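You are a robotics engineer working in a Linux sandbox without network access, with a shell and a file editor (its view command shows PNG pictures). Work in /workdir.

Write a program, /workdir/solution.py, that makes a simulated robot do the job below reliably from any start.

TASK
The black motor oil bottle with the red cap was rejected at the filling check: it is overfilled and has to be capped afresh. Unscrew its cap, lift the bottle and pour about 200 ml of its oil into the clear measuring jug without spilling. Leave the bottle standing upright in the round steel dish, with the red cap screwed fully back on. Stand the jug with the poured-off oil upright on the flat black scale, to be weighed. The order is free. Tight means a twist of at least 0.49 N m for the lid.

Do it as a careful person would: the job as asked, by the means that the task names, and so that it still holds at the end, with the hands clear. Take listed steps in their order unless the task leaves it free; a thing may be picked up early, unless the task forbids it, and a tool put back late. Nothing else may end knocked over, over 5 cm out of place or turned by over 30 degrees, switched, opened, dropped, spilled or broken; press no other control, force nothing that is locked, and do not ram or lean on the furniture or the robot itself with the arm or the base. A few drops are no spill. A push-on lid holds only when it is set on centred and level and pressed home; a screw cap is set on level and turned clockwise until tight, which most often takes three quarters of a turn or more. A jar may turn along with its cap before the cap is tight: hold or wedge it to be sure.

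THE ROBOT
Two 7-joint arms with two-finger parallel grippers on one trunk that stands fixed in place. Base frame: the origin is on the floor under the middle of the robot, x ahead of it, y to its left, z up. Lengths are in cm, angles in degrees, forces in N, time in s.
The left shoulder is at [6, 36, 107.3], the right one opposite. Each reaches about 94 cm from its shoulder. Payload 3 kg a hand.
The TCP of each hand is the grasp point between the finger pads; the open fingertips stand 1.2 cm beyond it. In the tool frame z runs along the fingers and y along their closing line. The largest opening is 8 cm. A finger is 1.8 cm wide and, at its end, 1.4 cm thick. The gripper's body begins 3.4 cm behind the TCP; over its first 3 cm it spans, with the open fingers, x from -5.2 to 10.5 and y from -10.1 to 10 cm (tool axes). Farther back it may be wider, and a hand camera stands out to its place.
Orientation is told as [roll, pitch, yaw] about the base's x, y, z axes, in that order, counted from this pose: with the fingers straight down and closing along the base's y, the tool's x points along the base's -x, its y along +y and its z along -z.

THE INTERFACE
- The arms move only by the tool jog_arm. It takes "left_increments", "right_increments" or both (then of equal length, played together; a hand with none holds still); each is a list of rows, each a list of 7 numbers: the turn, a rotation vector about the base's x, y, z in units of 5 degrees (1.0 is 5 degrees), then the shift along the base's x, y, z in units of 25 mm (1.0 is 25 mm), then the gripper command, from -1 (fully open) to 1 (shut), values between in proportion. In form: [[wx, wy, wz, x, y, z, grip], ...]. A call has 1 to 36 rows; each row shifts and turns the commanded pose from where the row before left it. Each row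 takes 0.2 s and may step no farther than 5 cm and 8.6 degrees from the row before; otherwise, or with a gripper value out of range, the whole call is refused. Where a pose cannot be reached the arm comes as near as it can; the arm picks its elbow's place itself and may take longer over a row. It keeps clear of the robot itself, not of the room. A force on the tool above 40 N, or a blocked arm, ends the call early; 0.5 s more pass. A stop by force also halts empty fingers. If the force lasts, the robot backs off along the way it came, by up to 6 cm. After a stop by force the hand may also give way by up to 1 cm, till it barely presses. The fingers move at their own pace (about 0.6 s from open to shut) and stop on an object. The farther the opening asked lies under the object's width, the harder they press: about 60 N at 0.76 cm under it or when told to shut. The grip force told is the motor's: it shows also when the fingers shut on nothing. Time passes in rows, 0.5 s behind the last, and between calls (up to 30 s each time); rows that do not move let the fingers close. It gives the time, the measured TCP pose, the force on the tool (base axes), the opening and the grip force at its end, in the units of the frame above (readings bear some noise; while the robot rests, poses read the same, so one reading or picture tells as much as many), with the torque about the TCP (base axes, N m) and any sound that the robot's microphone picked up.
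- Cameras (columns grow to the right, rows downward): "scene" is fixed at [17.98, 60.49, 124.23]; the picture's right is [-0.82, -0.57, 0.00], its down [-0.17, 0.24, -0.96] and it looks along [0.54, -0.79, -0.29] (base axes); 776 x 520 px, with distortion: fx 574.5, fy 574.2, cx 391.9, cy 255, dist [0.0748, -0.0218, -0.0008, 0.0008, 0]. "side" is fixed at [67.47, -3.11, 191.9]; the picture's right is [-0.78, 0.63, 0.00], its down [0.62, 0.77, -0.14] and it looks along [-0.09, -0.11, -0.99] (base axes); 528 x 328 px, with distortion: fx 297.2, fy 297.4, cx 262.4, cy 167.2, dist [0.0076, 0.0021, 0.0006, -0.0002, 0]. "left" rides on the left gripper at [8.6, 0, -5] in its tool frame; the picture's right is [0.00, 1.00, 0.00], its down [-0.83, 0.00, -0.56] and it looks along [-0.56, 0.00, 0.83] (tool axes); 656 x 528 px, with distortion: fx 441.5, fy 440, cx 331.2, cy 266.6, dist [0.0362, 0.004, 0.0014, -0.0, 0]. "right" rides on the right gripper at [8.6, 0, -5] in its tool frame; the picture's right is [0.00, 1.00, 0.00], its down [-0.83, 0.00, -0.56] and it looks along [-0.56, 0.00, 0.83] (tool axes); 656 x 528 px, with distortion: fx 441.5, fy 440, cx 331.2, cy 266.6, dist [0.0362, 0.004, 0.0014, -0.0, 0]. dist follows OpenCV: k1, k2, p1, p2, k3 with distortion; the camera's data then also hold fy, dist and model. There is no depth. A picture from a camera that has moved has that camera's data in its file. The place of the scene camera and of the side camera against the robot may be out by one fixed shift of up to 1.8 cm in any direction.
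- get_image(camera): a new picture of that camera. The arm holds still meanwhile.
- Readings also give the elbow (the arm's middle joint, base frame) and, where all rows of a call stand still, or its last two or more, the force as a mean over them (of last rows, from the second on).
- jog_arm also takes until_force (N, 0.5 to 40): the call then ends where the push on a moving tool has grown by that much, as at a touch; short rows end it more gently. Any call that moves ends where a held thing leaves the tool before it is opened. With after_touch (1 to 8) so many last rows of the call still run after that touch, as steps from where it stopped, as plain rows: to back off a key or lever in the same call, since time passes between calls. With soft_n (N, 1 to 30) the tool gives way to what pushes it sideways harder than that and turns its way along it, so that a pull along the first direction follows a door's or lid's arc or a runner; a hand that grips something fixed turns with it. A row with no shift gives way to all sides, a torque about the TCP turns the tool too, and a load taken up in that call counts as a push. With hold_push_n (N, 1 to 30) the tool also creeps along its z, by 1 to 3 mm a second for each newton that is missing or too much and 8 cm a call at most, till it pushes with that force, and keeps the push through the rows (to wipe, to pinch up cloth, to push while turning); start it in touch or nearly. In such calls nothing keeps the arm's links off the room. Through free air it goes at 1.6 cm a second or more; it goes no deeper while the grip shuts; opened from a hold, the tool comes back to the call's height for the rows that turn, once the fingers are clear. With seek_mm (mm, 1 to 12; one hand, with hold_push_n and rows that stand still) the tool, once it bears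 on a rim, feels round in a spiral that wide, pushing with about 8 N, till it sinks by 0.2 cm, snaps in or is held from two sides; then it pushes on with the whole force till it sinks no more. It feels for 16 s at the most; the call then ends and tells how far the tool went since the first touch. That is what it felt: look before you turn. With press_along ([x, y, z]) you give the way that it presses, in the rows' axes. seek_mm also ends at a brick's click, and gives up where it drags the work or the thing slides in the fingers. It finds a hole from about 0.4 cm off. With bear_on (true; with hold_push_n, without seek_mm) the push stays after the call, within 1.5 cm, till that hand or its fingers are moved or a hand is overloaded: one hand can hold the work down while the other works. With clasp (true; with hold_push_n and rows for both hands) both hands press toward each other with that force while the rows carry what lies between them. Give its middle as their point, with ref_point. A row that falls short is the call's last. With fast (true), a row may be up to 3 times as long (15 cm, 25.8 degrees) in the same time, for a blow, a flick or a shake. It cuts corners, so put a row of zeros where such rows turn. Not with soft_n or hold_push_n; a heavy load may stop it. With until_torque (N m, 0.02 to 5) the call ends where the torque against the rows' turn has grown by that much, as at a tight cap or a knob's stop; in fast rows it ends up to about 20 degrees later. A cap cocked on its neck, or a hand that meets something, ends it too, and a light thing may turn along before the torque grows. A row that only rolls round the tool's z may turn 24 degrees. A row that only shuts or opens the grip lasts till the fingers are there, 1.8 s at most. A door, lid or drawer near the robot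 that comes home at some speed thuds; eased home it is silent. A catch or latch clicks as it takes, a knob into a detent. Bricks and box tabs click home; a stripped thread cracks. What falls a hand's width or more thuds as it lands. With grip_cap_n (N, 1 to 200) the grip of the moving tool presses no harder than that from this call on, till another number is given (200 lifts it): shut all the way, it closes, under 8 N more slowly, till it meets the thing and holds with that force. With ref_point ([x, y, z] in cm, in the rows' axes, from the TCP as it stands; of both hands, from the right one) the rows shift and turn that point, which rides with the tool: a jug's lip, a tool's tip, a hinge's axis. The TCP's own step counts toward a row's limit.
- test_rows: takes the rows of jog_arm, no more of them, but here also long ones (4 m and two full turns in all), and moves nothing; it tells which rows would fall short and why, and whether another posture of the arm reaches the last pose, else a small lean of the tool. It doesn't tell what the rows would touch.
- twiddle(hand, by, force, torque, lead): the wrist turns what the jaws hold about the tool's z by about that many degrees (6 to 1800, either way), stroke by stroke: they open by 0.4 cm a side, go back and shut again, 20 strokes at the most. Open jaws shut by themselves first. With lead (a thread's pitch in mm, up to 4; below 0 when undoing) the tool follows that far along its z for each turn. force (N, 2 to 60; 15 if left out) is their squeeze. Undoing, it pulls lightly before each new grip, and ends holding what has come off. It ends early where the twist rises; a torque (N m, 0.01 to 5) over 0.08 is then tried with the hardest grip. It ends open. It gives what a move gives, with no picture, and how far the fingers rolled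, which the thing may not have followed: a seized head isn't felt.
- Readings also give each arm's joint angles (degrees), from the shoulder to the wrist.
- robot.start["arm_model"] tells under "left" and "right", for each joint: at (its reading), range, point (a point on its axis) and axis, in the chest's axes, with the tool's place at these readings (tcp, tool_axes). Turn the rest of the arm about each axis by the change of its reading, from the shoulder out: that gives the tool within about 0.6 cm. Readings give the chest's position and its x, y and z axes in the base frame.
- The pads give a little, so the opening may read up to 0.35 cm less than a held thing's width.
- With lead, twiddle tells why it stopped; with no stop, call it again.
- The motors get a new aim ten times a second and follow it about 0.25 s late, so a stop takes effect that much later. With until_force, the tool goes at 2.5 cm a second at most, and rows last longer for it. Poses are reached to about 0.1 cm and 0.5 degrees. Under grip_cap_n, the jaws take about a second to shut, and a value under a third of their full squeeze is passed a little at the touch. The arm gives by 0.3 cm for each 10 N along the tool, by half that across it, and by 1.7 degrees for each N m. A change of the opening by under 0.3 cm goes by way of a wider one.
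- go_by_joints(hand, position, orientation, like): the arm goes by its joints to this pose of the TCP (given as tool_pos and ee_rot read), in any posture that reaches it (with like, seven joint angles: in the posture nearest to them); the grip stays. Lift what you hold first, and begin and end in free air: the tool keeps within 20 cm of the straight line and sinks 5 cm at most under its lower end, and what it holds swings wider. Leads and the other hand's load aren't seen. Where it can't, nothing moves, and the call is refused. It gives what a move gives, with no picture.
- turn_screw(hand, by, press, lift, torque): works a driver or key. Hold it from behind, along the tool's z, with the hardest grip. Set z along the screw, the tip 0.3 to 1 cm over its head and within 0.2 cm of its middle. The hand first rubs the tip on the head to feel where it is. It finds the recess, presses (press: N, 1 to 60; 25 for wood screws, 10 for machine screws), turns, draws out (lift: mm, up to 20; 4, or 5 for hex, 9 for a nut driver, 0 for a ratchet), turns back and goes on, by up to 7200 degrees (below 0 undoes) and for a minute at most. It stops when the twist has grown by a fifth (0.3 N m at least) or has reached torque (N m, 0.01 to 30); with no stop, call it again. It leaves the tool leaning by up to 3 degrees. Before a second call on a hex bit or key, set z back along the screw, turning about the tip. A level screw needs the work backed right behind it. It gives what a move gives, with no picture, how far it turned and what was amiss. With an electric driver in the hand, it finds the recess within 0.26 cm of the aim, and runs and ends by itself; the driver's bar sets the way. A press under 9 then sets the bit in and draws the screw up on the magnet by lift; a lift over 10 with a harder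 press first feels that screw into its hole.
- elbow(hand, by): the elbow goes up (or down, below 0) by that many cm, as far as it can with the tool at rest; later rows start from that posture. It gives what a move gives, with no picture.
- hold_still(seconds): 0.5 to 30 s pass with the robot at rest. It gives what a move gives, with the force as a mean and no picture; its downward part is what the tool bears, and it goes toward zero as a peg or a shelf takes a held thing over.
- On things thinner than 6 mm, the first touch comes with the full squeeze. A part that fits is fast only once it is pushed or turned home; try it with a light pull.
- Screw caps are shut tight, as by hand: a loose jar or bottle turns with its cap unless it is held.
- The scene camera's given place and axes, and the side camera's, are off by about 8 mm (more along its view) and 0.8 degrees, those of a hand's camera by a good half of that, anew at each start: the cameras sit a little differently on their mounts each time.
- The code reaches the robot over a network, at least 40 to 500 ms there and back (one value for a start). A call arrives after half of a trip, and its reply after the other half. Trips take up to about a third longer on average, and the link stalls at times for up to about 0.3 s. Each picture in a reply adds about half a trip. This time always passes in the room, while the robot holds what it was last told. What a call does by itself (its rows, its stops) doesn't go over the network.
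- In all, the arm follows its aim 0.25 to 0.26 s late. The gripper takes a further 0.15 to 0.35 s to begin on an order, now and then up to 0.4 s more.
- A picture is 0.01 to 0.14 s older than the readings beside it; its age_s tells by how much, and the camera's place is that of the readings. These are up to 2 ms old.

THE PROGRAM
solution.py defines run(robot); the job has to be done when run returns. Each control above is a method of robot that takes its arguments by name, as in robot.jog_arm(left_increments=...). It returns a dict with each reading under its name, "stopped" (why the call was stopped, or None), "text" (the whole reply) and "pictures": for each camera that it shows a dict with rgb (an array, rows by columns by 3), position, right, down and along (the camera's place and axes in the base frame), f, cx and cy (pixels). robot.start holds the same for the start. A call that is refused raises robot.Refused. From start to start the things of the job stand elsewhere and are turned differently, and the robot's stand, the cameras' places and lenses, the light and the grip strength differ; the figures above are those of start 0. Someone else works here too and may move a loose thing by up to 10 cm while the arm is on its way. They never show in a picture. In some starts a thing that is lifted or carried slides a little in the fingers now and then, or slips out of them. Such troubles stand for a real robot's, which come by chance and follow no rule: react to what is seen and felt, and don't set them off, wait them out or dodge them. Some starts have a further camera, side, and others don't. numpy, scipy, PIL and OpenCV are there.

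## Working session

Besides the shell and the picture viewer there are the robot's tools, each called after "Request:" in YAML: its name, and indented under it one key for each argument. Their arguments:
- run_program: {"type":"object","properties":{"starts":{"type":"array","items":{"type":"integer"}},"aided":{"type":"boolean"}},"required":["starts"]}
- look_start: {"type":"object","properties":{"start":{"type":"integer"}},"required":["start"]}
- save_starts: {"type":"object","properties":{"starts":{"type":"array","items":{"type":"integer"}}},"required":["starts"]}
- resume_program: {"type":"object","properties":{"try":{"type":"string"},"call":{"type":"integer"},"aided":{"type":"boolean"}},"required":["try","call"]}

Start 0 reads:
time_s: 0.0
left_tool_pos: [55.54, 20.68, 117.64]
left_ee_rot: [0.0, 0.0, 0.0]
left_contact_force: [-0.6, 0.7, 0.6]
left_moment: [0.02, 0.03, 0.02]
left_opening: 8.0
left_grasp_force: 0.0
left_joint angles: [10.0, -8.0, 6.7, 112.1, 1.0, 75.9, 16.4]
left_elbow: [9.55, 34.59, 139.66]
right_tool_pos: [48.53, -29.58, 124.62]
right_ee_rot: [0.0, 0.0, 0.0]
right_contact_force: [0.5, -0.3, 0.5]
right_moment: [0.01, 0.02, -0.02]
right_opening: 7.97
right_grasp_force: 0.0
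right_joint angles: [2.6, -22.9, 4.7, 116.6, 1.8, 86.3, 6.9]
right_elbow: [0.92, -35.41, 139.93]
chest position: [-0.01, 0.01, 107.3]
chest axes: [[1.0, 0.0, 0.0], [0.0, 1.0, 0.0], [0.0, 0.0, 1.0]]
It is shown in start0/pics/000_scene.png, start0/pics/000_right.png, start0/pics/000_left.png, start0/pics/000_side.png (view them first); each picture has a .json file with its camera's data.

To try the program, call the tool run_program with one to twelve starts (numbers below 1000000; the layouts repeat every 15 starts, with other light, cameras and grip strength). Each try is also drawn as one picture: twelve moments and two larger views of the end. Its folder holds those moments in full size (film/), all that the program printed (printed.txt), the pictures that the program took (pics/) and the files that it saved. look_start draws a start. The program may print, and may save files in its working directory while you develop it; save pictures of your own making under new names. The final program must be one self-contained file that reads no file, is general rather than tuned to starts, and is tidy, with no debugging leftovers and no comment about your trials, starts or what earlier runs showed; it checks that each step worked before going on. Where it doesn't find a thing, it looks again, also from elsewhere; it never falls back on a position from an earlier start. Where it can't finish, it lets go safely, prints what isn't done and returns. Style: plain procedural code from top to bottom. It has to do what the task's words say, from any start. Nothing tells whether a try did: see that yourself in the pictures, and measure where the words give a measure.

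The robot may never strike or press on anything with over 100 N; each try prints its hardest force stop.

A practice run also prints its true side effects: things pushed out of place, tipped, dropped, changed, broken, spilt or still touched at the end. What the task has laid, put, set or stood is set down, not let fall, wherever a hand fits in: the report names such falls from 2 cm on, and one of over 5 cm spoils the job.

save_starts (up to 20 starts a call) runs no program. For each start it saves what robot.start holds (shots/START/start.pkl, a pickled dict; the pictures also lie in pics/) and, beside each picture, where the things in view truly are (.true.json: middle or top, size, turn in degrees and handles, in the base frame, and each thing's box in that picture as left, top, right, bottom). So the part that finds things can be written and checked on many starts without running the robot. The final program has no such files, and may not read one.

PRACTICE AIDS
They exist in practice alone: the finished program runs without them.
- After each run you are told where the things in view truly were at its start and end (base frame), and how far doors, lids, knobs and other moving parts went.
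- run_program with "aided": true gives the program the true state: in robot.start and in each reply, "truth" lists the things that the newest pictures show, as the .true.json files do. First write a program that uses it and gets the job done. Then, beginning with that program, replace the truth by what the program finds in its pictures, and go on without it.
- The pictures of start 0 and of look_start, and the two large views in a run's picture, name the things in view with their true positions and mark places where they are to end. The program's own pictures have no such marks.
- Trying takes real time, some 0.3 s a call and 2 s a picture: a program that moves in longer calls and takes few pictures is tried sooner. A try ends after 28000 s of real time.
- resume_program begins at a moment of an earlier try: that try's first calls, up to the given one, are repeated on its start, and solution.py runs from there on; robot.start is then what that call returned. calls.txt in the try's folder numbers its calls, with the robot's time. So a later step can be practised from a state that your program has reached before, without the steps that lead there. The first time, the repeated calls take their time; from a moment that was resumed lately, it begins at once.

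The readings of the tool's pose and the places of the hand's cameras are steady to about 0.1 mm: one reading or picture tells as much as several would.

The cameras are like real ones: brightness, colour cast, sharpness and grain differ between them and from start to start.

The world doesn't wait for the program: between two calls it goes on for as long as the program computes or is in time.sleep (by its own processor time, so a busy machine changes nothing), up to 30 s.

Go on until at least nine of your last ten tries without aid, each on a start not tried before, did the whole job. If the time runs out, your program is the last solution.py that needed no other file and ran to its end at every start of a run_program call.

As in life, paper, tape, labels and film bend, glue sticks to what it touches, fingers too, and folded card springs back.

```bash
cd /workdir; ls -laR . | head -50; cat start0/pics/*.json; nproc; python3 -V; pip list 2>/dev/null
```

```text
.:
total 16
drwxr-xr-x  4 agent agent 4096 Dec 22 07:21 .
drwxr-xr-x 22 root  root  4096 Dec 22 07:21 ..
drwxr-xr-x  2 agent agent 4096 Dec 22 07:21 pics
drwxr-xr-x  3 agent agent 4096 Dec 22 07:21 start0

./pics:
total 8
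drwxr-xr-x 2 agent agent 4096 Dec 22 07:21 .
drwxr-xr-x 4 agent agent 4096 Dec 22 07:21 ..

./start0:
total 12
drwxr-xr-x 3 agent agent 4096 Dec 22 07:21 .
drwxr-xr-x 4 agent agent 4096 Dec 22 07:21 ..
drwxr-xr-x 2 agent agent 4096 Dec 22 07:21 pics

./start0/pics:
total 1888
drwxr-xr-x 2 agent agent   4096 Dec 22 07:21 .
drwxr-xr-x 3 agent agent   4096 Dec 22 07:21 ..
-rw-r--r-- 1 agent agent    266 Jan  1  1970 000_left.json
-rw-r--r-- 1 agent agent 536959 Jan  1  1970 000_left.png
-rw-r--r-- 1 agent agent    264 Jan  1  1970 000_right.json
-rw-r--r-- 1 agent agent 499534 Jan  1  1970 000_right.png
-rw-r--r-- 1 agent agent    274 Jan  1  1970 000_scene.json
-rw-r--r-- 1 agent agent 557781 Jan  1  1970 000_scene.png
-rw-r--r-- 1 agent agent    272 Jan  1  1970 000_side.json
-rw-r--r-- 1 agent agent 307066 Jan  1  1970 000_side.png
{"position": [46.93, 20.66, 122.71], "right": [-0.0007, 1.0, 0.0008], "down": [0.8268, 0.0002, 0.5625], "along": [0.5625, 0.001, -0.8268], "f": 441.5, "cx": 331.2, "cy": 266.6, "fy": 440.0, "dist": [0.0362, 0.004, 0.0014, -0.0, 0], "model": "radial", "age_s": 0.099}{"position": [40.04, -29.6, 129.8], "right": [-0.0005, 1.0, 0.0004], "down": [0.827, 0.0001, 0.5622], "along": [0.5622, 0.0007, -0.827], "f": 441.5, "cx": 331.2, "cy": 266.6, "fy": 440.0, "dist": [0.0362, 0.004, 0.0014, -0.0, 0], "model": "radial", "age_s": 0.101}{"position": [17.98, 60.49, 124.23], "right": [-0.8237, -0.567, 0.0], "down": [-0.1667, 0.2422, -0.9558], "along": [0.5419, -0.7873, -0.294], "f": 574.5, "cx": 391.9, "cy": 255.0, "fy": 574.2, "dist": [0.0748, -0.0218, -0.0008, 0.0008, 0], "model": "radial", "age_s": 0.103}{"position": [67.47, -3.11, 191.9], "right": [-0.7755, 0.6314, 0.0], "down": [0.6249, 0.7675, -0.143], "along": [-0.0903, -0.1109, -0.9897], "f": 297.2,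 "cx": 262.4, "cy": 167.2, "fy": 297.4, "dist": [0.0076, 0.0021, 0.0006, -0.0002, 0], "model": "radial", "age_s": 0.106}2
Python 3.13.15
```

View /workdir/start0/pics/000_scene.png

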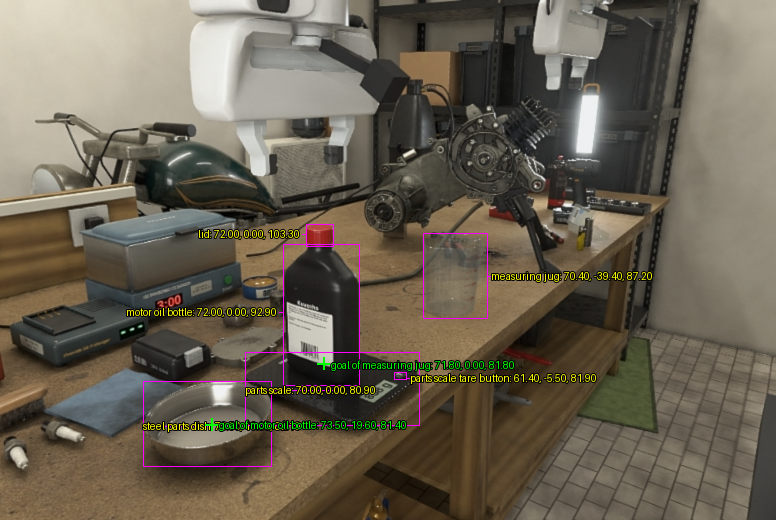

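View /workdir/start0/pics/000_right.png

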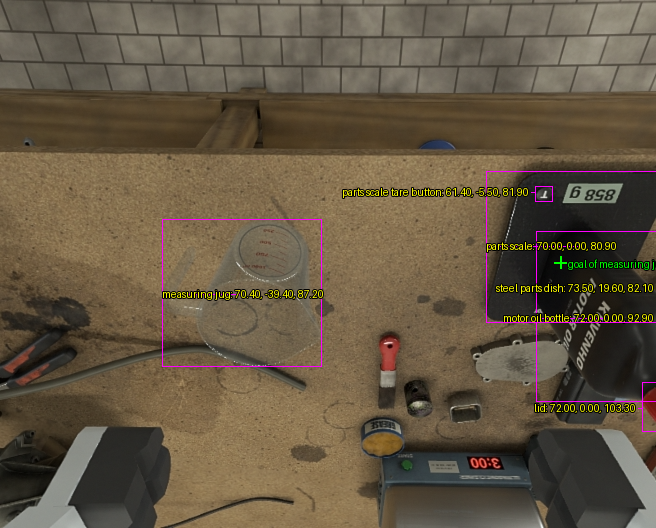

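View /workdir/start0/pics/000_left.png

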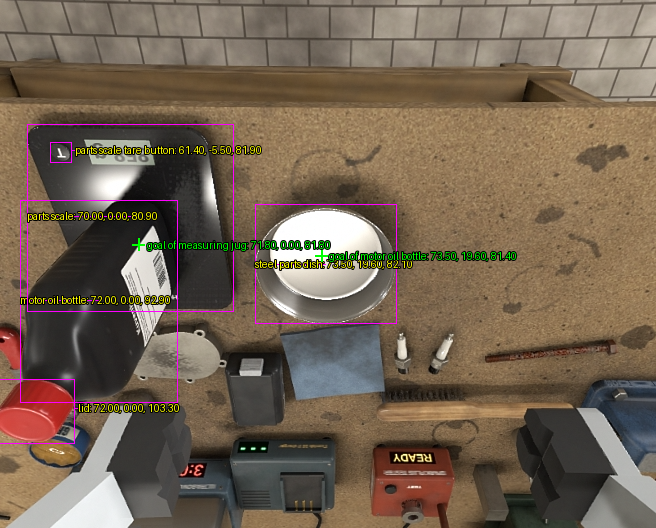

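View /workdir/start0/pics/000_side.png

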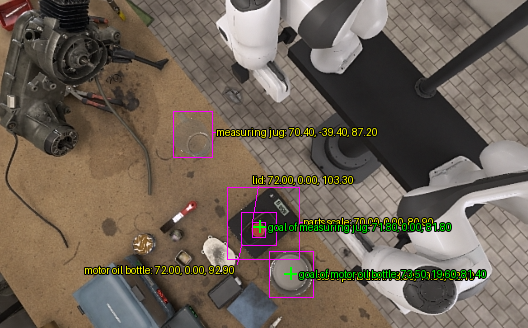

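Request:
save_starts:
  starts: [0,1,2,3,4,5,6,7,8,9,10,11,12,13,14,15,16,17,18,19]

```text
shots/0: start.pkl, pics/000_scene.true.json, pics/000_right.true.json, pics/000_left.true.json, pics/000_side.true.json
shots/1: start.pkl, pics/000_scene.true.json, pics/000_right.true.json, pics/000_left.true.json, pics/000_side.true.json
shots/2: start.pkl, pics/000_scene.true.json, pics/000_right.true.json, pics/000_left.true.json, pics/000_side.true.json
shots/3: start.pkl, pics/000_scene.true.json, pics/000_right.true.json, pics/000_left.true.json
shots/4: start.pkl, pics/000_scene.true.json, pics/000_right.true.json, pics/000_left.true.json, pics/000_side.true.json
shots/5: start.pkl, pics/000_scene.true.json, pics/000_right.true.json, pics/000_left.true.json, pics/000_side.true.json
shots/6: start.pkl, pics/000_scene.true.json, pics/000_right.true.json, pics/000_left.true.json, pics/000_side.true.json
shots/7: start.pkl, pics/000_scene.true.json, pics/000_right.true.json, pics/000_left.true.json, pics/000_side.true.json
shots/8: start.pkl, pics/000_scene.true.json, pics/000_right.true.json, pics/000_left.true.json, pics/000_side.true.json
shots/9: start.pkl, pics/000_scene.true.json, pics/000_right.true.json, pics/000_left.true.json, pics/000_side.true.json
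shots/10: start.pkl, pics/000_scene.true.json, pics/000_right.true.json, pics/000_left.true.json, pics/000_side.true.json
shots/11: start.pkl, pics/000_scene.true.json, pics/000_right.true.json, pics/000_left.true.json, pics/000_side.true.json
shots/12: start.pkl, pics/000_scene.true.json, pics/000_right.true.json, pics/000_left.true.json, pics/000_side.true.json
shots/13: start.pkl, pics/000_scene.true.json, pics/000_right.true.json, pics/000_left.true.json
shots/14: start.pkl, pics/000_scene.true.json, pics/000_right.true.json, pics/000_left.true.json, pics/000_side.true.json
shots/15: start.pkl, pics/000_scene.true.json, pics/000_right.true.json, pics/000_left.true.json, pics/000_side.true.json
shots/16: start.pkl, pics/000_scene.true.json, pics/000_right.true.json, pics/000_left.true.json, pics/000_side.true.json
shots/17: start.pkl, pics/000_scene.true.json, pics/000_right.true.json, pics/000_left.true.json, pics/000_side.true.json
shots/18: start.pkl, pics/000_scene.true.json, pics/000_right.true.json, pics/000_left.true.json, pics/000_side.true.json
shots/19: start.pkl, pics/000_scene.true.json, pics/000_right.true.json, pics/000_left.true.json, pics/000_side.true.json
```

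```bash
cd /workdir; ls shots/0 shots/0/pics; cat shots/0/pics/000_scene.true.json; echo; python3 -c "
import pickle
s=pickle.load(open('shots/0/start.pkl','rb'))
for k,v in s.items():
    if k=='pictures':
        for c,p in v.items(): print(c,{a:(b if a!='rgb' else b.shape) for a,b in p.items()})
    else: print(k,v)
"; python3 -c "
import numpy,scipy,cv2,PIL;print(numpy.__version__,scipy.__version__,cv2.__version__,PIL.__version__)
import matplotlib"
```

```text
shots/0:
pics
start.pkl

shots/0/pics:
000_left.json
000_left.png
000_left.true.json
000_right.json
000_right.png
000_right.true.json
000_scene.json
000_scene.png
000_scene.true.json
000_side.json
000_side.png
000_side.true.json
{"time_s": 0.0, "things": [{"name": "motor oil bottle", "centre": [72.0, 0.0, 92.9], "size": [11.7, 5.8, 22.3], "yaw": 0.0, "tilt": 0, "foot_top_z": [81.8, 104.1], "box": [283, 244, 359, 385]}, {"name": "measuring jug", "centre": [70.4, -39.4, 87.2], "size": [17.3, 12.0, 14.5], "yaw": -102.0, "tilt": 0, "foot_top_z": [80.0, 94.5], "handles": [[68.7, -47.3, 88.0]], "box": [423, 233, 487, 318]}, {"name": "parts dish", "top": [73.5, 19.6, 81.4], "size": [9.4, 9.4], "yaw": 114.0}, {"name": "parts scale pan", "top": [71.8, 0.0, 81.8], "size": [14.6, 14.0], "yaw": -90.0}, {"name": "lid", "centre": [72.0, 0.0, 103.3], "size": [4.0, 4.0, 2.2], "yaw": 0.0, "tilt": 0, "foot_top_z": [102.2, 104.4], "box": [306, 224, 333, 246]}, {"name": "steel parts dish", "centre": [73.5, 19.6, 82.1], "size": [15.0, 14.6, 4.2], "yaw": 114.0, "tilt": 0, "foot_top_z": [80.0, 84.2], "box": [143, 381, 271, 466]}, {"name": "parts scale", "centre": [70.0, 0.0, 80.9], "size": [17.0, 22.0, 1.8], "yaw": -90.0, "tilt": 0, "foot_top_z": [80.0, 81.8], "box": [245, 352, 419, 425]}, {"name": "parts scale tare button", "centre":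 [61.4, -5.5, 81.9], "handles": [[61.4, -5.5, 82.0]], "moves": "slides", "axis": [0.0, 0.0, -1.0], "now": -0.0, "shut_open": [0.0, 0.2], "box": [394, 372, 406, 379]}]}
stopped None
text time_s: 0.0
left_tool_pos: [55.54, 20.68, 117.64]
left_ee_rot: [0.0, 0.0, 0.0]
left_contact_force: [-0.6, 0.7, 0.6]
left_moment: [0.02, 0.03, 0.02]
left_opening: 8.0
left_grasp_force: 0.0
left_joint angles: [10.0, -8.0, 6.7, 112.1, 1.0, 75.9, 16.4]
left_elbow: [9.55, 34.59, 139.66]
right_tool_pos: [48.53, -29.58, 124.62]
right_ee_rot: [0.0, 0.0, 0.0]
right_contact_force: [0.5, -0.3, 0.5]
right_moment: [0.01, 0.02, -0.02]
right_opening: 7.97
right_grasp_force: 0.0
right_joint angles: [2.6, -22.9, 4.7, 116.6, 1.8, 86.3, 6.9]
right_elbow: [0.92, -35.41, 139.93]
chest position: [-0.01, 0.01, 107.3]
chest axes: [[1.0, 0.0, 0.0], [0.0, 1.0, 0.0], [0.0, 0.0, 1.0]]
time_s 0.0
left_tool_pos [55.54, 20.68, 117.64]
left_ee_rot [0.0, 0.0, 0.0]
left_contact_force [-0.6, 0.7, 0.6]
left_moment [0.02, 0.03, 0.02]
left_opening 8.0
left_grasp_force 0.0
left_joint angles [10.0, -8.0, 6.7, 112.1, 1.0, 75.9, 16.4]
left_elbow [9.55, 34.59, 139.66]
right_tool_pos [48.53, -29.58, 124.62]
right_ee_rot [0.0, 0.0, 0.0]
right_contact_force [0.5, -0.3, 0.5]
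right_moment [0.01, 0.02, -0.02]
right_opening 7.97
right_grasp_force 0.0
right_joint angles [2.6, -22.9, 4.7, 116.6, 1.8, 86.3, 6.9]
right_elbow [0.92, -35.41, 139.93]
chest position [-0.01, 0.01, 107.3]
chest axes [[1.0, 0.0, 0.0], [0.0, 1.0, 0.0], [0.0, 0.0, 1.0]]
scene {'position': array([ 17.98,  60.49, 124.23]), 'right': array([-0.8237, -0.567 ,  0.    ]), 'down': array([-0.1667,  0.2422, -0.9558]), 'along': array([ 0.5419, -0.7873, -0.294 ]), 'f': 574.5, 'cx': 391.9, 'cy': 255.0, 'fy': 574.2, 'dist': array([ 0.0748, -0.0218, -0.0008,  0.0008,  0.    ]), 'model': 'radial', 'age_s': 0.103, 'rgb': (520, 776, 3)}
right {'position': array([ 40.04, -29.6 , 129.8 ]), 'right': array([-5.e-04,  1.e+00,  4.e-04]), 'down': array([8.270e-01, 1.000e-04, 5.622e-01]), 'along': array([ 5.622e-01,  7.000e-04, -8.270e-01]), 'f': 441.5, 'cx': 331.2, 'cy': 266.6, 'fy': 440.0, 'dist': array([ 0.0362,  0.004 ,  0.0014, -0.    ,  0.    ]), 'model': 'radial', 'age_s': 0.101, 'rgb': (528, 656, 3)}
left {'position': array([ 46.93,  20.66, 122.71]), 'right': array([-7.e-04,  1.e+00,  8.e-04]), 'down': array([8.268e-01, 2.000e-04, 5.625e-01]), 'along': array([ 0.5625,  0.001 , -0.8268]), 'f': 441.5, 'cx': 331.2, 'cy': 266.6, 'fy': 440.0, 'dist': array([ 0.0362,  0.004 ,  0.0014, -0.    ,  0.    ]), 'model': 'radial', 'age_s': 0.099, 'rgb': (528, 656, 3)}
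side {'position': array([ 67.47,  -3.11, 191.9 ]), 'right': array([-0.7755,  0.6314,  0.    ]), 'down': array([ 0.6249,  0.7675, -0.143 ]), 'along': array([-0.0903, -0.1109, -0.9897]), 'f': 297.2, 'cx': 262.4, 'cy': 167.2, 'fy': 297.4, 'dist': array([ 0.0076,  0.0021,  0.0006, -0.0002,  0.    ]), 'model': 'radial', 'age_s': 0.106, 'rgb': (328, 528, 3)}
arm_model {'left': {'at': [9.99, -8.02, 6.73, 112.09, 0.97, 75.87, 16.42], 'range': [[-164.0, 164.0], [-99.0, 99.0], [-164.0, 164.0], [6.0, 174.0], [-164.0, 164.0], [-33.0, 179.0], [-209.0, 119.0]], 'point': [[6.0, 36.0, 0.0], [6.0, 36.0, 0.0], [1.66, 36.76, 31.29], [9.48, 34.41, 32.43], [47.1, 23.18, 31.06], [47.1, 23.18, 31.06], [55.54, 20.69, 20.36]], 'axis': [[0.0, 0.0, -1.0], [0.1734, 0.9848, 0.0], [0.1373, -0.0242, -0.9902], [0.2865, 0.958, 0.0163], [-0.9302, 0.274, 0.2441], [0.2825, 0.9593, 0.0], [-0.0001, 0.0, 1.0]], 'slides': [False, False, False, False, False, False, False], 'tcp': [55.54, 20.69, 10.36], 'tool_axes': [[-1.0, -0.0001, -0.0001], [-0.0001, 1.0, 0.0], [0.0001, 0.0, -1.0]]}, 'right': {'at': [2.64, -22.91, 4.73, 116.59, 1.84, 86.26, 6.88], 'range': [[-164.0, 164.0], [-99.0, 99.0], [-164.0, 164.0], [6.0, 174.0], [-164.0, 164.0], [-33.0, 179.0], [-209.0, 119.0]], 'point': [[6.0, -36.0, 0.0], [6.0, -36.0, 0.0], [-6.29, -36.57, 29.11], [1.24, -35.54, 32.31], [39.79, -30.62, 38.03], [39.79, -30.62, 38.03], [48.52, -29.56, 27.33]], 'axis': [[0.0, 0.0, 1.0], [-0.0461, 0.9989, 0.0], [-0.3889, -0.018, 0.9211], [-0.1219, 0.992, -0.0321], [0.9907, 0.1196, -0.0652], [-0.1199, 0.9928, -0.0001], [0.0, -0.0001, -1.0]], 'slides': [False, False, False, False, False, False, False], 'tcp': [48.52, -29.56, 17.33], 'tool_axes': [[-1.0, -0.0001, 0.0], [-0.0001, 1.0, -0.0001], [0.0, -0.0001, -1.0]]}}
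2.3.5 1.16.1 4.12.0 12.3.0Traceback (most recent call last):
  File "<string>", line 3, in <module>
    import matplotlib
ModuleNotFoundError: No module named 'matplotlib'
```

```bash
cd /workdir; cat > summ.py <<'E'
import pickle,json,glob,sys
for i in map(int,sys.argv[1:]):
    s=pickle.load(open(f'shots/{i}/start.pkl','rb'))
    T={}
    for f in glob.glob(f'shots/{i}/pics/*.true.json'):
        for t in json.load(open(f))['things']: T[t['name']]=t
    print('---',i,'L',s['left_tool_pos'],s['left_ee_rot'],'R',s['right_tool_pos'],s['right_ee_rot'],'chest',s['chest position'],'scene',s['pictures']['scene']['position'], list(s['pictures']))
    for n,t in sorted(T.items()):
        if 'button' in n: continue
        print('   ',n,t.get('centre',t.get('top')),t.get('size'),t.get('yaw'),t.get('foot_top_z',''),t.get('handles',''))
E
python3 summ.py $(seq 0 19)
```

```text
--- 0 L [55.54, 20.68, 117.64] [0.0, 0.0, 0.0] R [48.53, -29.58, 124.62] [0.0, 0.0, 0.0] chest [-0.01, 0.01, 107.3] scene [ 17.98  60.49 124.23] ['scene', 'right', 'left', 'side']
    lid [72.0, 0.0, 103.3] [4.0, 4.0, 2.2] 0.0 [102.2, 104.4] 
    measuring jug [70.4, -39.4, 87.2] [17.3, 12.0, 14.5] -102.0 [80.0, 94.5] [[68.7, -47.3, 88.0]]
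    motor oil bottle [72.0, 0.0, 92.9] [11.7, 5.8, 22.3] 0.0 [81.8, 104.1] 
    parts dish [73.5, 19.6, 81.4] [9.4, 9.4] 114.0  
    parts scale [70.0, 0.0, 80.9] [17.0, 22.0, 1.8] -90.0 [80.0, 81.8] 
    parts scale pan [71.8, 0.0, 81.8] [14.6, 14.0] -90.0  
    steel parts dish [73.5, 19.6, 82.1] [15.0, 14.6, 4.2] 114.0 [80.0, 84.2] 
--- 1 L [55.26, 21.08, 118.14] [0.0, 0.0, 0.0] R [49.12, -23.34, 118.03] [0.0, 0.0, 0.0] chest [0.01, -0.01, 107.29] scene [ 67.78 156.93 132.04] ['scene', 'right', 'left', 'side']
    lid [72.0, 10.0, 103.3] [4.0, 4.0, 2.2] 0.0 [102.2, 104.4] 
    measuring jug [64.7, -36.0, 87.2] [17.3, 12.0, 14.5] 72.0 [80.0, 94.5] [[67.2, -28.4, 88.0]]
    motor oil bottle [72.0, 10.0, 92.9] [11.7, 5.8, 22.3] 0.0 [81.8, 104.1] 
    parts dish [65.7, 30.5, 81.4] [9.4, 9.4] 175.0  
    parts scale [70.0, 10.0, 80.9] [17.0, 22.0, 1.8] -90.0 [80.0, 81.8] 
    parts scale pan [71.8, 10.0, 81.8] [14.6, 14.0] -90.0  
    steel parts dish [65.7, 30.5, 82.1] [15.0, 14.6, 4.2] 175.0 [80.0, 84.2] 
--- 2 L [46.71, 13.1, 124.41] [0.0, 0.0, 0.0] R [57.43, -20.87, 124.97] [0.0, 0.0, 0.0] chest [0.0, -0.0, 107.29] scene [124.72 -52.79 141.27] ['scene', 'right', 'left', 'side']
    lid [72.0, 5.0, 103.3] [4.0, 4.0, 2.2] 0.0 [102.2, 104.4] 
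    measuring jug [70.3, -33.1, 87.2] [17.3, 12.0, 14.5] 121.0 [80.0, 94.5] [[66.2, -26.2, 88.0]]
    motor oil bottle [72.0, 5.0, 92.9] [11.7, 5.8, 22.3] 0.0 [81.8, 104.1] 
    parts dish [64.7, 30.2, 81.4] [9.4, 9.4] -154.0  
    parts scale pan [71.8, 5.0, 81.8] [14.6, 14.0] -90.0  
--- 3 L [51.68, 25.95, 122.14] [0.0, 0.0, 0.0] R [52.07, -17.95, 125.21] [0.0, 0.0, 0.0] chest [-0.0, -0.02, 107.31] scene [ 81.18 122.   126.74] ['scene', 'right', 'left']
    lid [72.0, 5.0, 103.3] [4.0, 4.0, 2.2] 0.0 [102.2, 104.4] 
    measuring jug [73.1, -17.8, 87.2] [17.3, 12.0, 14.5] -63.0 [80.0, 94.5] [[76.8, -24.9, 88.0]]
    motor oil bottle [72.0, 5.0, 92.9] [11.7, 5.8, 22.3] 0.0 [81.8, 104.1] 
    parts dish [64.8, 34.4, 81.4] [9.4, 9.4] -119.0  
    parts scale pan [71.8, 5.0, 81.8] [14.6, 14.0] -90.0  
    steel parts dish [64.8, 34.4, 82.1] [15.0, 14.6, 4.2] -119.0 [80.0, 84.2] 
--- 4 L [50.08, 23.97, 127.55] [0.0, 0.0, 0.0] R [57.54, -23.22, 127.27] [0.0, 0.0, 0.0] chest [-0.0, 0.01, 107.3] scene [ 78.17  85.25 117.84] ['scene', 'right', 'left', 'side']
    lid [77.0, 0.0, 103.3] [4.0, 4.0, 2.2] 0.0 [102.2, 104.4] 
    measuring jug [72.0, -21.2, 87.2] [17.3, 12.0, 14.5] -102.0 [80.0, 94.5] [[70.3, -29.1, 88.0]]
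    motor oil bottle [77.0, 0.0, 92.9] [11.7, 5.8, 22.3] 0.0 [81.8, 104.1] 
    parts dish [74.9, 31.8, 81.4] [9.4, 9.4] 172.0  
    parts scale pan [76.8, 0.0, 81.8] [14.6, 14.0] -90.0  
--- 5 L [59.8, 20.64, 119.76] [0.0, 0.0, 0.0] R [55.81, -26.01, 120.47] [0.0, 0.0, 0.0] chest [-0.0, -0.01, 107.3] scene [109.23 -69.77 129.79] ['scene', 'right', 'left', 'side']
    lid [72.0, 5.0, 103.3] [4.0, 4.0, 2.2] 0.0 [102.2, 104.4] 
    measuring jug [72.0, -28.8, 87.2] [17.3, 12.0, 14.5] 110.0 [80.0, 94.5] [[69.3, -21.3, 88.0]]
    motor oil bottle [72.0, 5.0, 92.9] [11.7, 5.8, 22.3] 0.0 [81.8, 104.1] 
    parts dish [65.5, 46.4, 81.4] [9.4, 9.4] -78.0  
    parts scale [70.0, 5.0, 80.9] [17.0, 22.0, 1.8] -90.0 [80.0, 81.8] 
    parts scale pan [71.8, 5.0, 81.8] [14.6, 14.0] -90.0  
--- 6 L [55.03, 28.66, 122.97] [0.0, 0.0, 0.0] R [60.16, -22.61, 128.46] [0.0, 0.0, 0.0] chest [-0.0, -0.02, 107.32] scene [116.14 -59.77 136.74] ['scene', 'right', 'left', 'side']
    lid [77.0, 5.0, 103.3] [4.0, 4.0, 2.2] 0.0 [102.2, 104.4] 
    measuring jug [72.4, -25.2, 87.2] [17.3, 12.0, 14.5] 86.0 [80.0, 94.5] [[73.0, -17.1, 88.0]]
    motor oil bottle [77.0, 5.0, 92.9] [11.7, 5.8, 22.3] 0.0 [81.8, 104.1] 
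    parts dish [76.9, 24.3, 81.4] [9.4, 9.4] 90.0  
    parts scale pan [76.8, 5.0, 81.8] [14.6, 14.0] -90.0  
--- 7 L [54.79, 9.42, 119.44] [0.0, 0.0, 0.0] R [52.98, -36.01, 117.85] [0.0, 0.0, 0.0] chest [-0.0, -0.01, 107.29] scene [  6.35  91.86 129.35] ['scene', 'right', 'left', 'side']
    lid [77.0, 0.0, 103.3] [4.0, 4.0, 2.2] 0.0 [102.2, 104.4] 
    measuring jug [74.7, -49.5, 87.2] [17.3, 12.0, 14.5] -124.0 [80.0, 94.5] [[70.3, -56.2, 88.0]]
    motor oil bottle [77.0, 0.0, 92.9] [11.7, 5.8, 22.3] 0.0 [81.8, 104.1] 
    parts dish [74.3, 20.5, 81.4] [9.4, 9.4] -109.0  
    parts scale [75.0, 0.0, 80.9] [17.0, 22.0, 1.8] -90.0 [80.0, 81.8] 
    parts scale pan [76.8, 0.0, 81.8] [14.6, 14.0] -90.0  
    steel parts dish [74.3, 20.5, 82.1] [15.0, 14.6, 4.2] -109.0 [80.0, 84.2] 
--- 8 L [47.23, 11.02, 121.81] [0.0, 0.0, 0.0] R [46.22, -24.95, 118.74] [0.0, 0.0, 0.0] chest [0.02, -0.01, 107.31] scene [120.3  -54.07 134.78] ['scene', 'right', 'left', 'side']
    lid [72.0, 0.0, 103.3] [4.0, 4.0, 2.2] 0.0 [102.2, 104.4] 
    measuring jug [67.9, -28.1, 87.2] [17.3, 12.0, 14.5] 95.0 [80.0, 94.5] [[67.2, -20.1, 88.0]]
    motor oil bottle [72.0, 0.0, 92.9] [11.7, 5.8, 22.3] 0.0 [81.8, 104.1] 
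    parts dish [67.6, 22.2, 81.4] [9.4, 9.4] 69.0  
    parts scale pan [71.8, 0.0, 81.8] [14.6, 14.0] -90.0  
--- 9 L [59.38, 17.42, 127.83] [0.0, 0.0, 0.0] R [57.16, -37.11, 126.87] [0.0, 0.0, 0.0] chest [0.02, 0.01, 107.3] scene [ 72.74 157.12 134.18] ['scene', 'right', 'left', 'side']
    crankshaft [76.4, -67.8, 106.3] None None  [[75.6, -65.6, 106.2]]
    engine spark plug [65.4, -79.6, 117.3] None None  [[63.3, -80.4, 116.8]]
    lid [67.0, 5.0, 103.3] [4.0, 4.0, 2.2] 0.0 [102.2, 104.4] 
    measuring jug [60.5, -43.6, 87.2] [17.3, 12.0, 14.5] -11.0 [80.0, 94.5] [[68.4, -45.0, 88.0]]
    motor oil bottle [67.0, 5.0, 92.9] [11.7, 5.8, 22.3] 0.0 [81.8, 104.1] 
    parts dish [64.0, 32.2, 81.4] [9.4, 9.4] -88.0  
    parts scale pan [66.8, 5.0, 81.8] [14.6, 14.0] -90.0  
--- 10 L [52.39, 25.17, 122.81] [0.0, 0.0, 0.0] R [54.06, -26.26, 119.95] [0.0, 0.0, 0.0] chest [-0.01, 0.01, 107.31] scene [ 12.26  61.44 126.28] ['scene', 'right', 'left', 'side']
    lid [72.0, 5.0, 103.3] [4.0, 4.0, 2.2] 0.0 [102.2, 104.4] 
    measuring jug [68.9, -33.9, 87.2] [17.3, 12.0, 14.5] -2.0 [80.0, 94.5] [[76.9, -34.2, 88.0]]
    motor oil bottle [72.0, 5.0, 92.9] [11.7, 5.8, 22.3] 0.0 [81.8, 104.1] 
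    parts dish [72.3, 24.0, 81.4] [9.4, 9.4] -102.0  
    parts scale pan [71.8, 5.0, 81.8] [14.6, 14.0] -90.0  
--- 11 L [55.19, 16.3, 120.55] [0.0, 0.0, 0.0] R [46.71, -24.22, 125.33] [0.0, 0.0, 0.0] chest [0.01, 0.01, 107.3] scene [ 82.74 122.76 124.67] ['scene', 'right', 'left', 'side']
    lid [72.0, 5.0, 103.3] [4.0, 4.0, 2.2] 0.0 [102.2, 104.4] 
    measuring jug [66.7, -40.6, 87.2] [17.3, 12.0, 14.5] 88.0 [80.0, 94.5] [[67.0, -32.5, 88.0]]
    motor oil bottle [72.0, 5.0, 92.9] [11.7, 5.8, 22.3] 0.0 [81.8, 104.1] 
    parts dish [63.4, 38.3, 81.4] [9.4, 9.4] -96.0  
    parts scale [70.0, 5.0, 80.9] [17.0, 22.0, 1.8] -90.0 [80.0, 81.8] 
    parts scale pan [71.8, 5.0, 81.8] [14.6, 14.0] -90.0  
--- 12 L [61.57, 31.54, 128.37] [0.0, 0.0, 0.0] R [58.67, -25.53, 125.16] [0.0, 0.0, 0.0] chest [0.0, -0.0, 107.3] scene [ 11.58  85.13 134.73] ['scene', 'right', 'left', 'side']
    lid [77.0, 5.0, 103.3] [4.0, 4.0, 2.2] 0.0 [102.2, 104.4] 
    measuring jug [76.3, -19.7, 87.2] [17.3, 12.0, 14.5] -42.0 [80.0, 94.5] [[82.2, -25.1, 88.0]]
    motor oil bottle [77.0, 5.0, 92.9] [11.7, 5.8, 22.3] 0.0 [81.8, 104.1] 
    parts dish [70.0, 53.8, 81.4] [9.4, 9.4] -119.0  
    parts scale pan [76.8, 5.0, 81.8] [14.6, 14.0] -90.0  
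--- 13 L [57.23, 21.53, 123.21] [0.0, 0.0, 0.0] R [60.45, -21.65, 126.73] [0.0, 0.0, 0.0] chest [0.01, 0.0, 107.28] scene [  61.24 -157.86  139.08] ['scene', 'right', 'left']
    lid [72.0, 5.0, 103.3] [4.0, 4.0, 2.2] 0.0 [102.2, 104.4] 
    measuring jug [68.7, -26.4, 87.2] [17.3, 12.0, 14.5] 121.0 [80.0, 94.5] [[64.5, -19.5, 88.0]]
    motor oil bottle [72.0, 5.0, 92.9] [11.7, 5.8, 22.3] 0.0 [81.8, 104.1] 
    parts dish [67.0, 27.8, 81.4] [9.4, 9.4] -145.0  
    parts scale pan [71.8, 5.0, 81.8] [14.6, 14.0] -90.0  
    steel parts dish [67.0, 27.8, 82.1] [15.0, 14.6, 4.2] -145.0 [80.0, 84.2] 
--- 14 L [47.43, 10.22, 125.59] [0.0, 0.0, 0.0] R [46.18, -27.17, 120.97] [0.0, 0.0, 0.0] chest [-0.03, 0.01, 107.3] scene [ 94.81 147.01 128.93] ['scene', 'right', 'left', 'side']
    lid [72.0, 0.0, 103.3] [4.0, 4.0, 2.2] 0.0 [102.2, 104.4] 
    measuring jug [65.2, -44.8, 87.2] [17.3, 12.0, 14.5] 149.0 [80.0, 94.5] [[58.3, -40.7, 88.0]]
    motor oil bottle [72.0, 0.0, 92.9] [11.7, 5.8, 22.3] 0.0 [81.8, 104.1] 
    parts dish [70.9, 21.9, 81.4] [9.4, 9.4] 135.0  
    parts scale pan [71.8, 0.0, 81.8] [14.6, 14.0] -90.0  
--- 15 L [64.14, 22.68, 125.28] [0.0, 0.0, 0.0] R [55.08, -35.95, 127.0] [0.0, 0.0, 0.0] chest [-0.01, 0.0, 107.3] scene [ 78.36 108.09 122.58] ['scene', 'right', 'left', 'side']
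    lid [72.0, 0.0, 103.3] [4.0, 4.0, 2.2] 0.0 [102.2, 104.4] 
    measuring jug [70.4, -39.4, 87.2] [17.3, 12.0, 14.5] -102.0 [80.0, 94.5] [[68.7, -47.3, 88.0]]
    motor oil bottle [72.0, 0.0, 92.9] [11.7, 5.8, 22.3] 0.0 [81.8, 104.1] 
    parts dish [73.5, 19.6, 81.4] [9.4, 9.4] 114.0  
    parts scale pan [71.8, 0.0, 81.8] [14.6, 14.0] -90.0  
--- 16 L [58.57, 18.56, 122.94] [0.0, 0.0, 0.0] R [64.86, -22.99, 119.19] [0.0, 0.0, 0.0] chest [0.01, 0.02, 107.3] scene [ 62.35 -93.08 123.03] ['scene', 'right', 'left', 'side']
    lid [72.0, 10.0, 103.3] [4.0, 4.0, 2.2] 0.0 [102.2, 104.4] 
    measuring jug [64.7, -36.0, 87.2] [17.3, 12.0, 14.5] 72.0 [80.0, 94.5] [[67.2, -28.4, 88.0]]
    motor oil bottle [72.0, 10.0, 92.9] [11.7, 5.8, 22.3] 0.0 [81.8, 104.1] 
    parts dish [65.7, 30.5, 81.4] [9.4, 9.4] 175.0  
    parts scale [70.0, 10.0, 80.9] [17.0, 22.0, 1.8] -90.0 [80.0, 81.8] 
    parts scale pan [71.8, 10.0, 81.8] [14.6, 14.0] -90.0  
    steel parts dish [65.7, 30.5, 82.1] [15.0, 14.6, 4.2] 175.0 [80.0, 84.2] 
--- 17 L [61.48, 28.51, 122.67] [0.0, 0.0, 0.0] R [48.38, -27.8, 123.33] [0.0, 0.0, 0.0] chest [-0.0, 0.01, 107.3] scene [ 66.16 -90.94 120.97] ['scene', 'right', 'left', 'side']
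    lid [72.0, 5.0, 103.3] [4.0, 4.0, 2.2] 0.0 [102.2, 104.4] 
    measuring jug [70.3, -33.1, 87.2] [17.3, 12.0, 14.5] 121.0 [80.0, 94.5] [[66.2, -26.2, 88.0]]
    motor oil bottle [72.0, 5.0, 92.9] [11.7, 5.8, 22.3] 0.0 [81.8, 104.1] 
    parts dish [64.7, 30.2, 81.4] [9.4, 9.4] -154.0  
    parts scale pan [71.8, 5.0, 81.8] [14.6, 14.0] -90.0  
    steel parts dish [64.7, 30.2, 82.1] [15.0, 14.6, 4.2] -154.0 [80.0, 84.2] 
--- 18 L [48.76, 18.91, 118.56] [0.0, 0.0, 0.0] R [45.96, -15.54, 127.22] [0.0, 0.0, 0.0] chest [-0.01, -0.0, 107.3] scene [109.94  70.29 130.73] ['scene', 'right', 'left', 'side']
    lid [72.0, 5.0, 103.3] [4.0, 4.0, 2.2] 0.0 [102.2, 104.4] 
    measuring jug [73.1, -17.8, 87.2] [17.3, 12.0, 14.5] -63.0 [80.0, 94.5] [[76.8, -24.9, 88.0]]
    motor oil bottle [72.0, 5.0, 92.9] [11.7, 5.8, 22.3] 0.0 [81.8, 104.1] 
    parts dish [64.8, 34.4, 81.4] [9.4, 9.4] -119.0  
    parts scale pan [71.8, 5.0, 81.8] [14.6, 14.0] -90.0  
    steel parts dish [64.8, 34.4, 82.1] [15.0, 14.6, 4.2] -119.0 [80.0, 84.2] 
--- 19 L [57.64, 17.79, 125.72] [0.0, 0.0, 0.0] R [53.42, -27.72, 120.0] [0.0, 0.0, 0.0] chest [-0.01, -0.02, 107.3] scene [ 76.46 119.56 127.52] ['scene', 'right', 'left', 'side']
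    lid [77.0, 0.0, 103.3] [4.0, 4.0, 2.2] 0.0 [102.2, 104.4] 
    measuring jug [72.0, -21.2, 87.2] [17.3, 12.0, 14.5] -102.0 [80.0, 94.5] [[70.3, -29.1, 88.0]]
    motor oil bottle [77.0, 0.0, 92.9] [11.7, 5.8, 22.3] 0.0 [81.8, 104.1] 
    parts dish [74.9, 31.8, 81.4] [9.4, 9.4] 172.0  
    parts scale pan [76.8, 0.0, 81.8] [14.6, 14.0] -90.0  
```

```bash
cd /workdir; cat > mont.py <<'E'
import sys,cv2,numpy as np
def mont(files,out,cols,scale=1.0,labels=None):
    ims=[cv2.imread(f) for f in files]
    ims=[cv2.resize(i,None,fx=scale,fy=scale,interpolation=cv2.INTER_AREA if scale<1 else cv2.INTER_CUBIC) for i in ims]
    h=max(i.shape[0] for i in ims);w=max(i.shape[1] for i in ims)
    rows=(len(ims)+cols-1)//cols
    M=np.zeros((rows*h,cols*w,3),np.uint8)
    for k,i in enumerate(ims):
        r,c=divmod(k,cols); M[r*h:r*h+i.shape[0],c*w:c*w+i.shape[1]]=i
        cv2.putText(M,labels[k] if labels else files[k][-34:],(c*w+3,r*h+14),0,0.45,(0,255,255),1)
    cv2.imwrite(out,M)
if __name__=='__main__':
    mont(sys.argv[4:],sys.argv[1],int(sys.argv[2]),float(sys.argv[3]))
E
mkdir -p v; python3 mont.py v/a.png 3 0.7 $(for i in $(seq 0 8); do echo shots/$i/pics/000_scene.png; done); python3 mont.py v/b.png 3 0.7 $(for i in $(seq 9 17); do echo shots/$i/pics/000_scene.png; done)
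```

```text
(no output)
```

View /workdir/v/a.png

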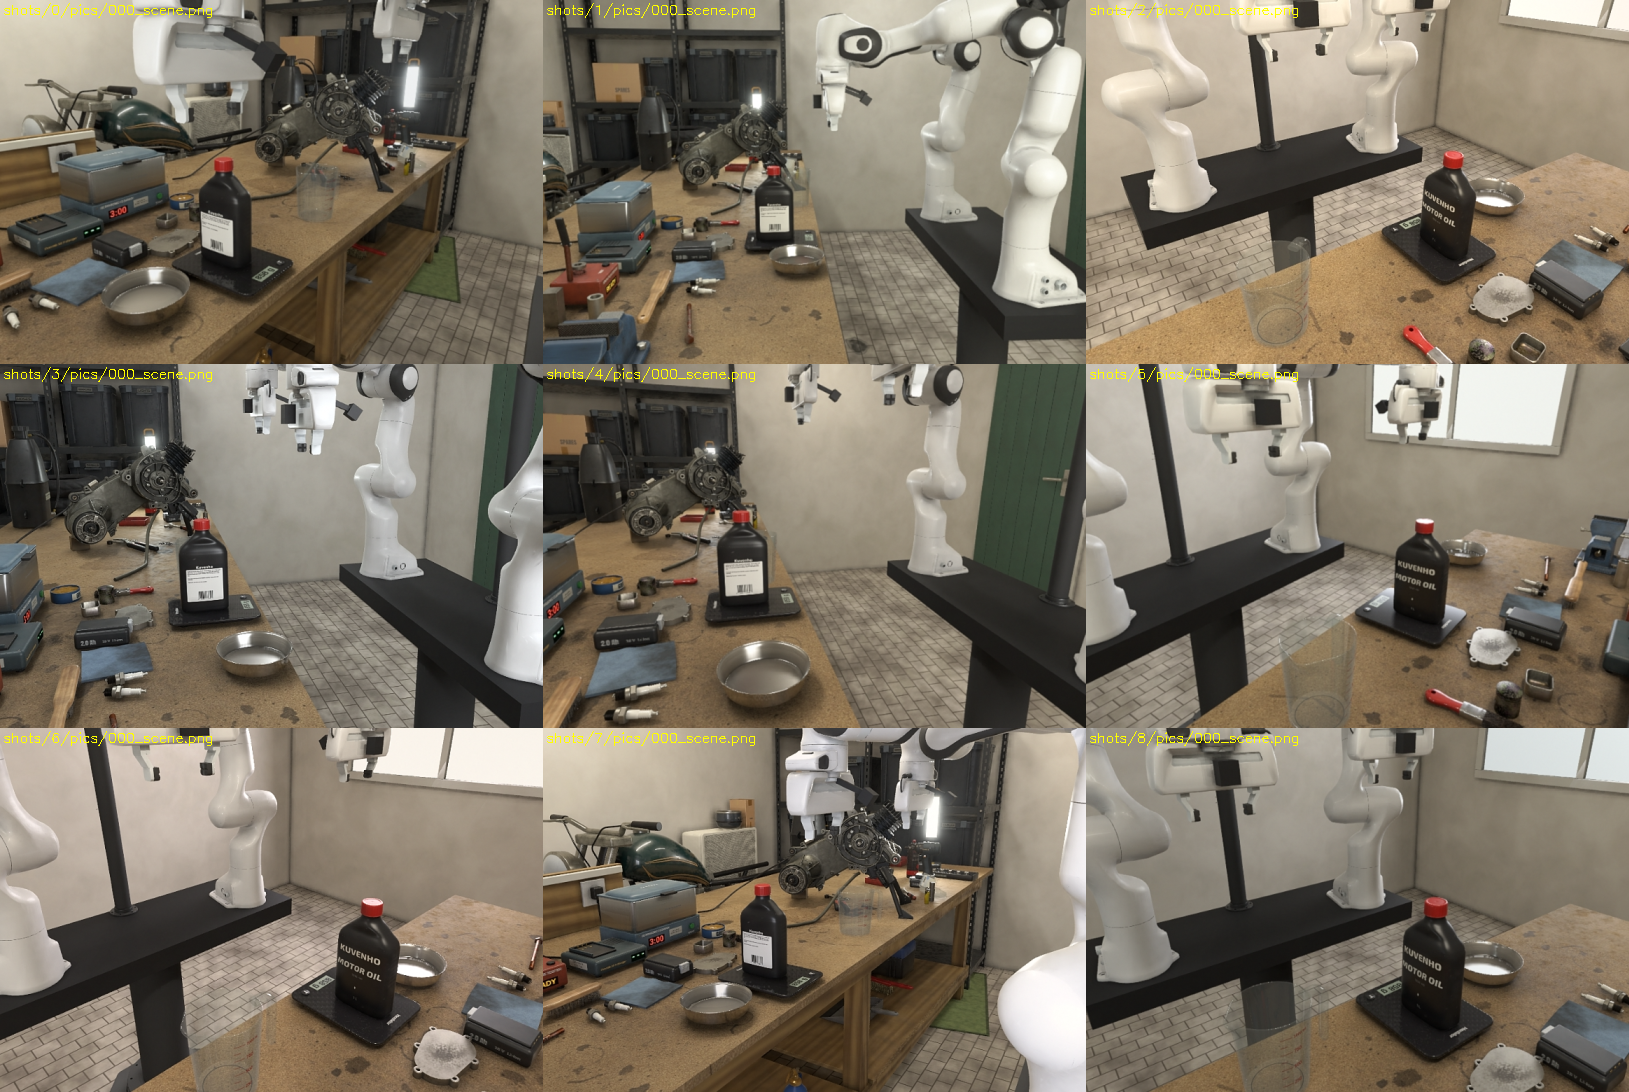

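View /workdir/v/b.png

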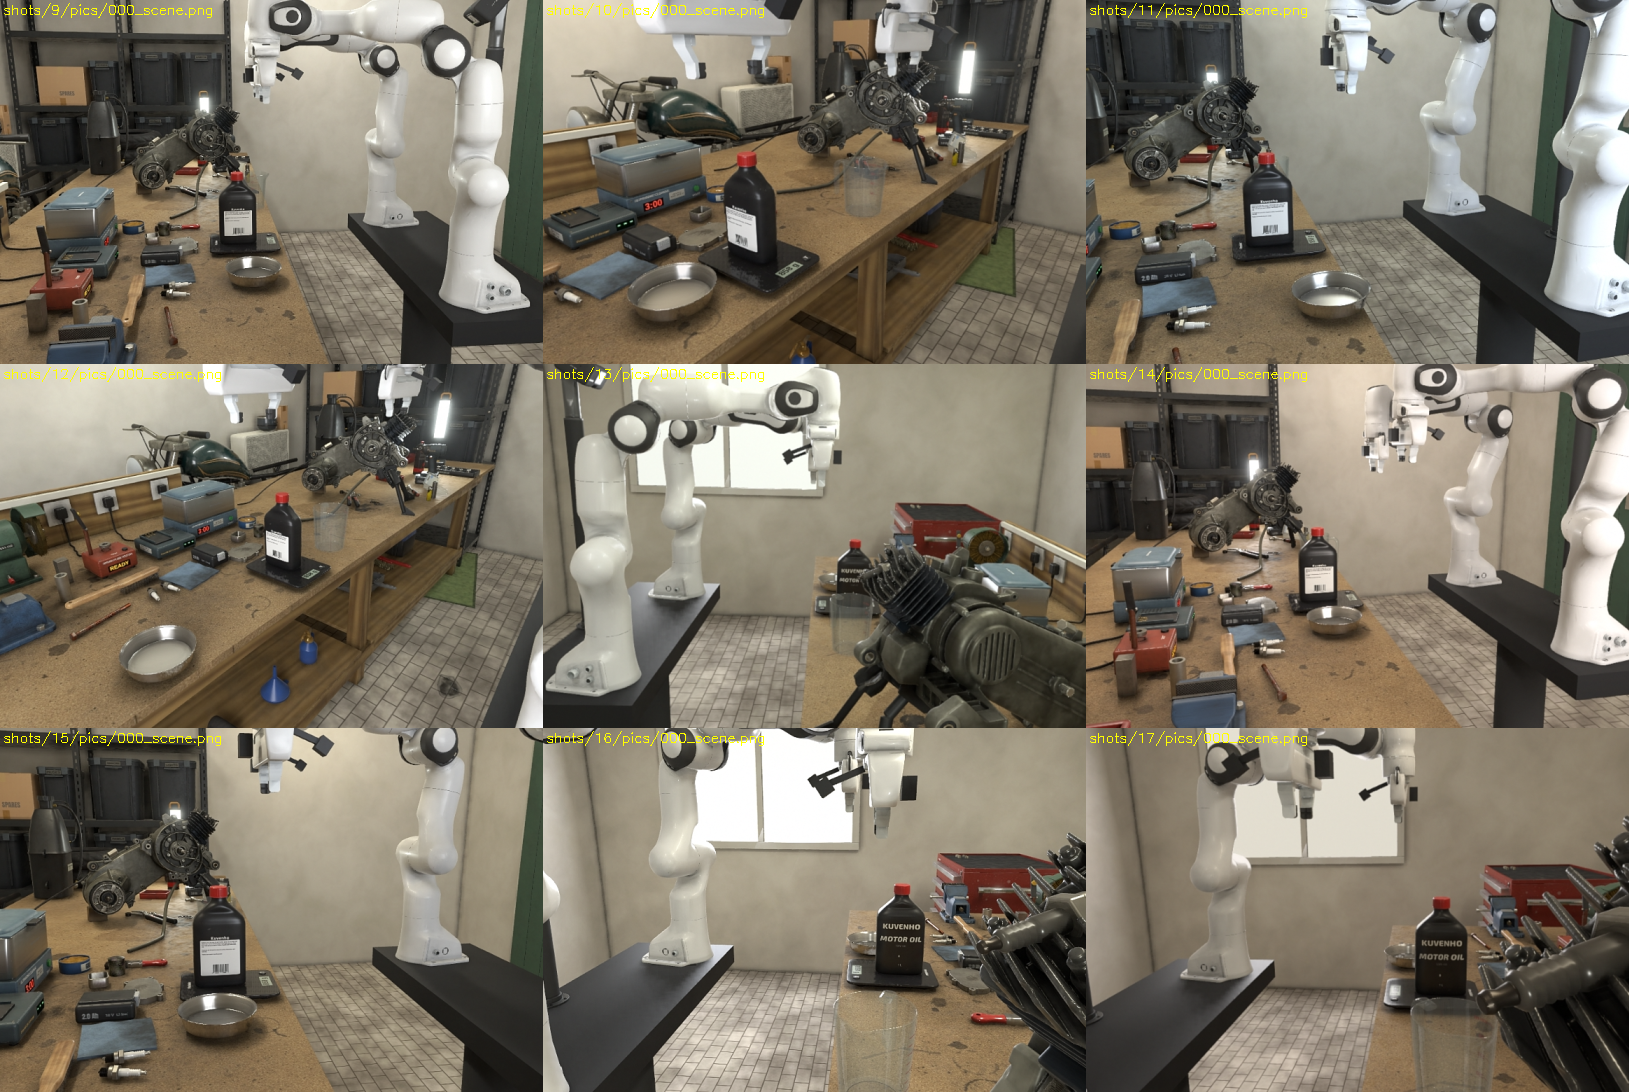

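```bash
cd /workdir; python3 mont.py v/a.png 4 0.6 $(for i in $(seq 0 14); do echo shots/$i/pics/000_right.png; done); python3 - <<'E'
import cv2,numpy as np
a=cv2.imread('shots/16/pics/000_scene.png')[200:520,380:640]
b=cv2.imread('shots/8/pics/000_scene.png')[200:520,170:620]
c=cv2.imread('shots/15/pics/000_scene.png')[200:520,200:450]
cv2.imwrite('v/b.png',cv2.resize(np.hstack([a,b,c]),None,fx=1.9,fy=1.9,interpolation=cv2.INTER_CUBIC))
E
```

```text
(no output)
```

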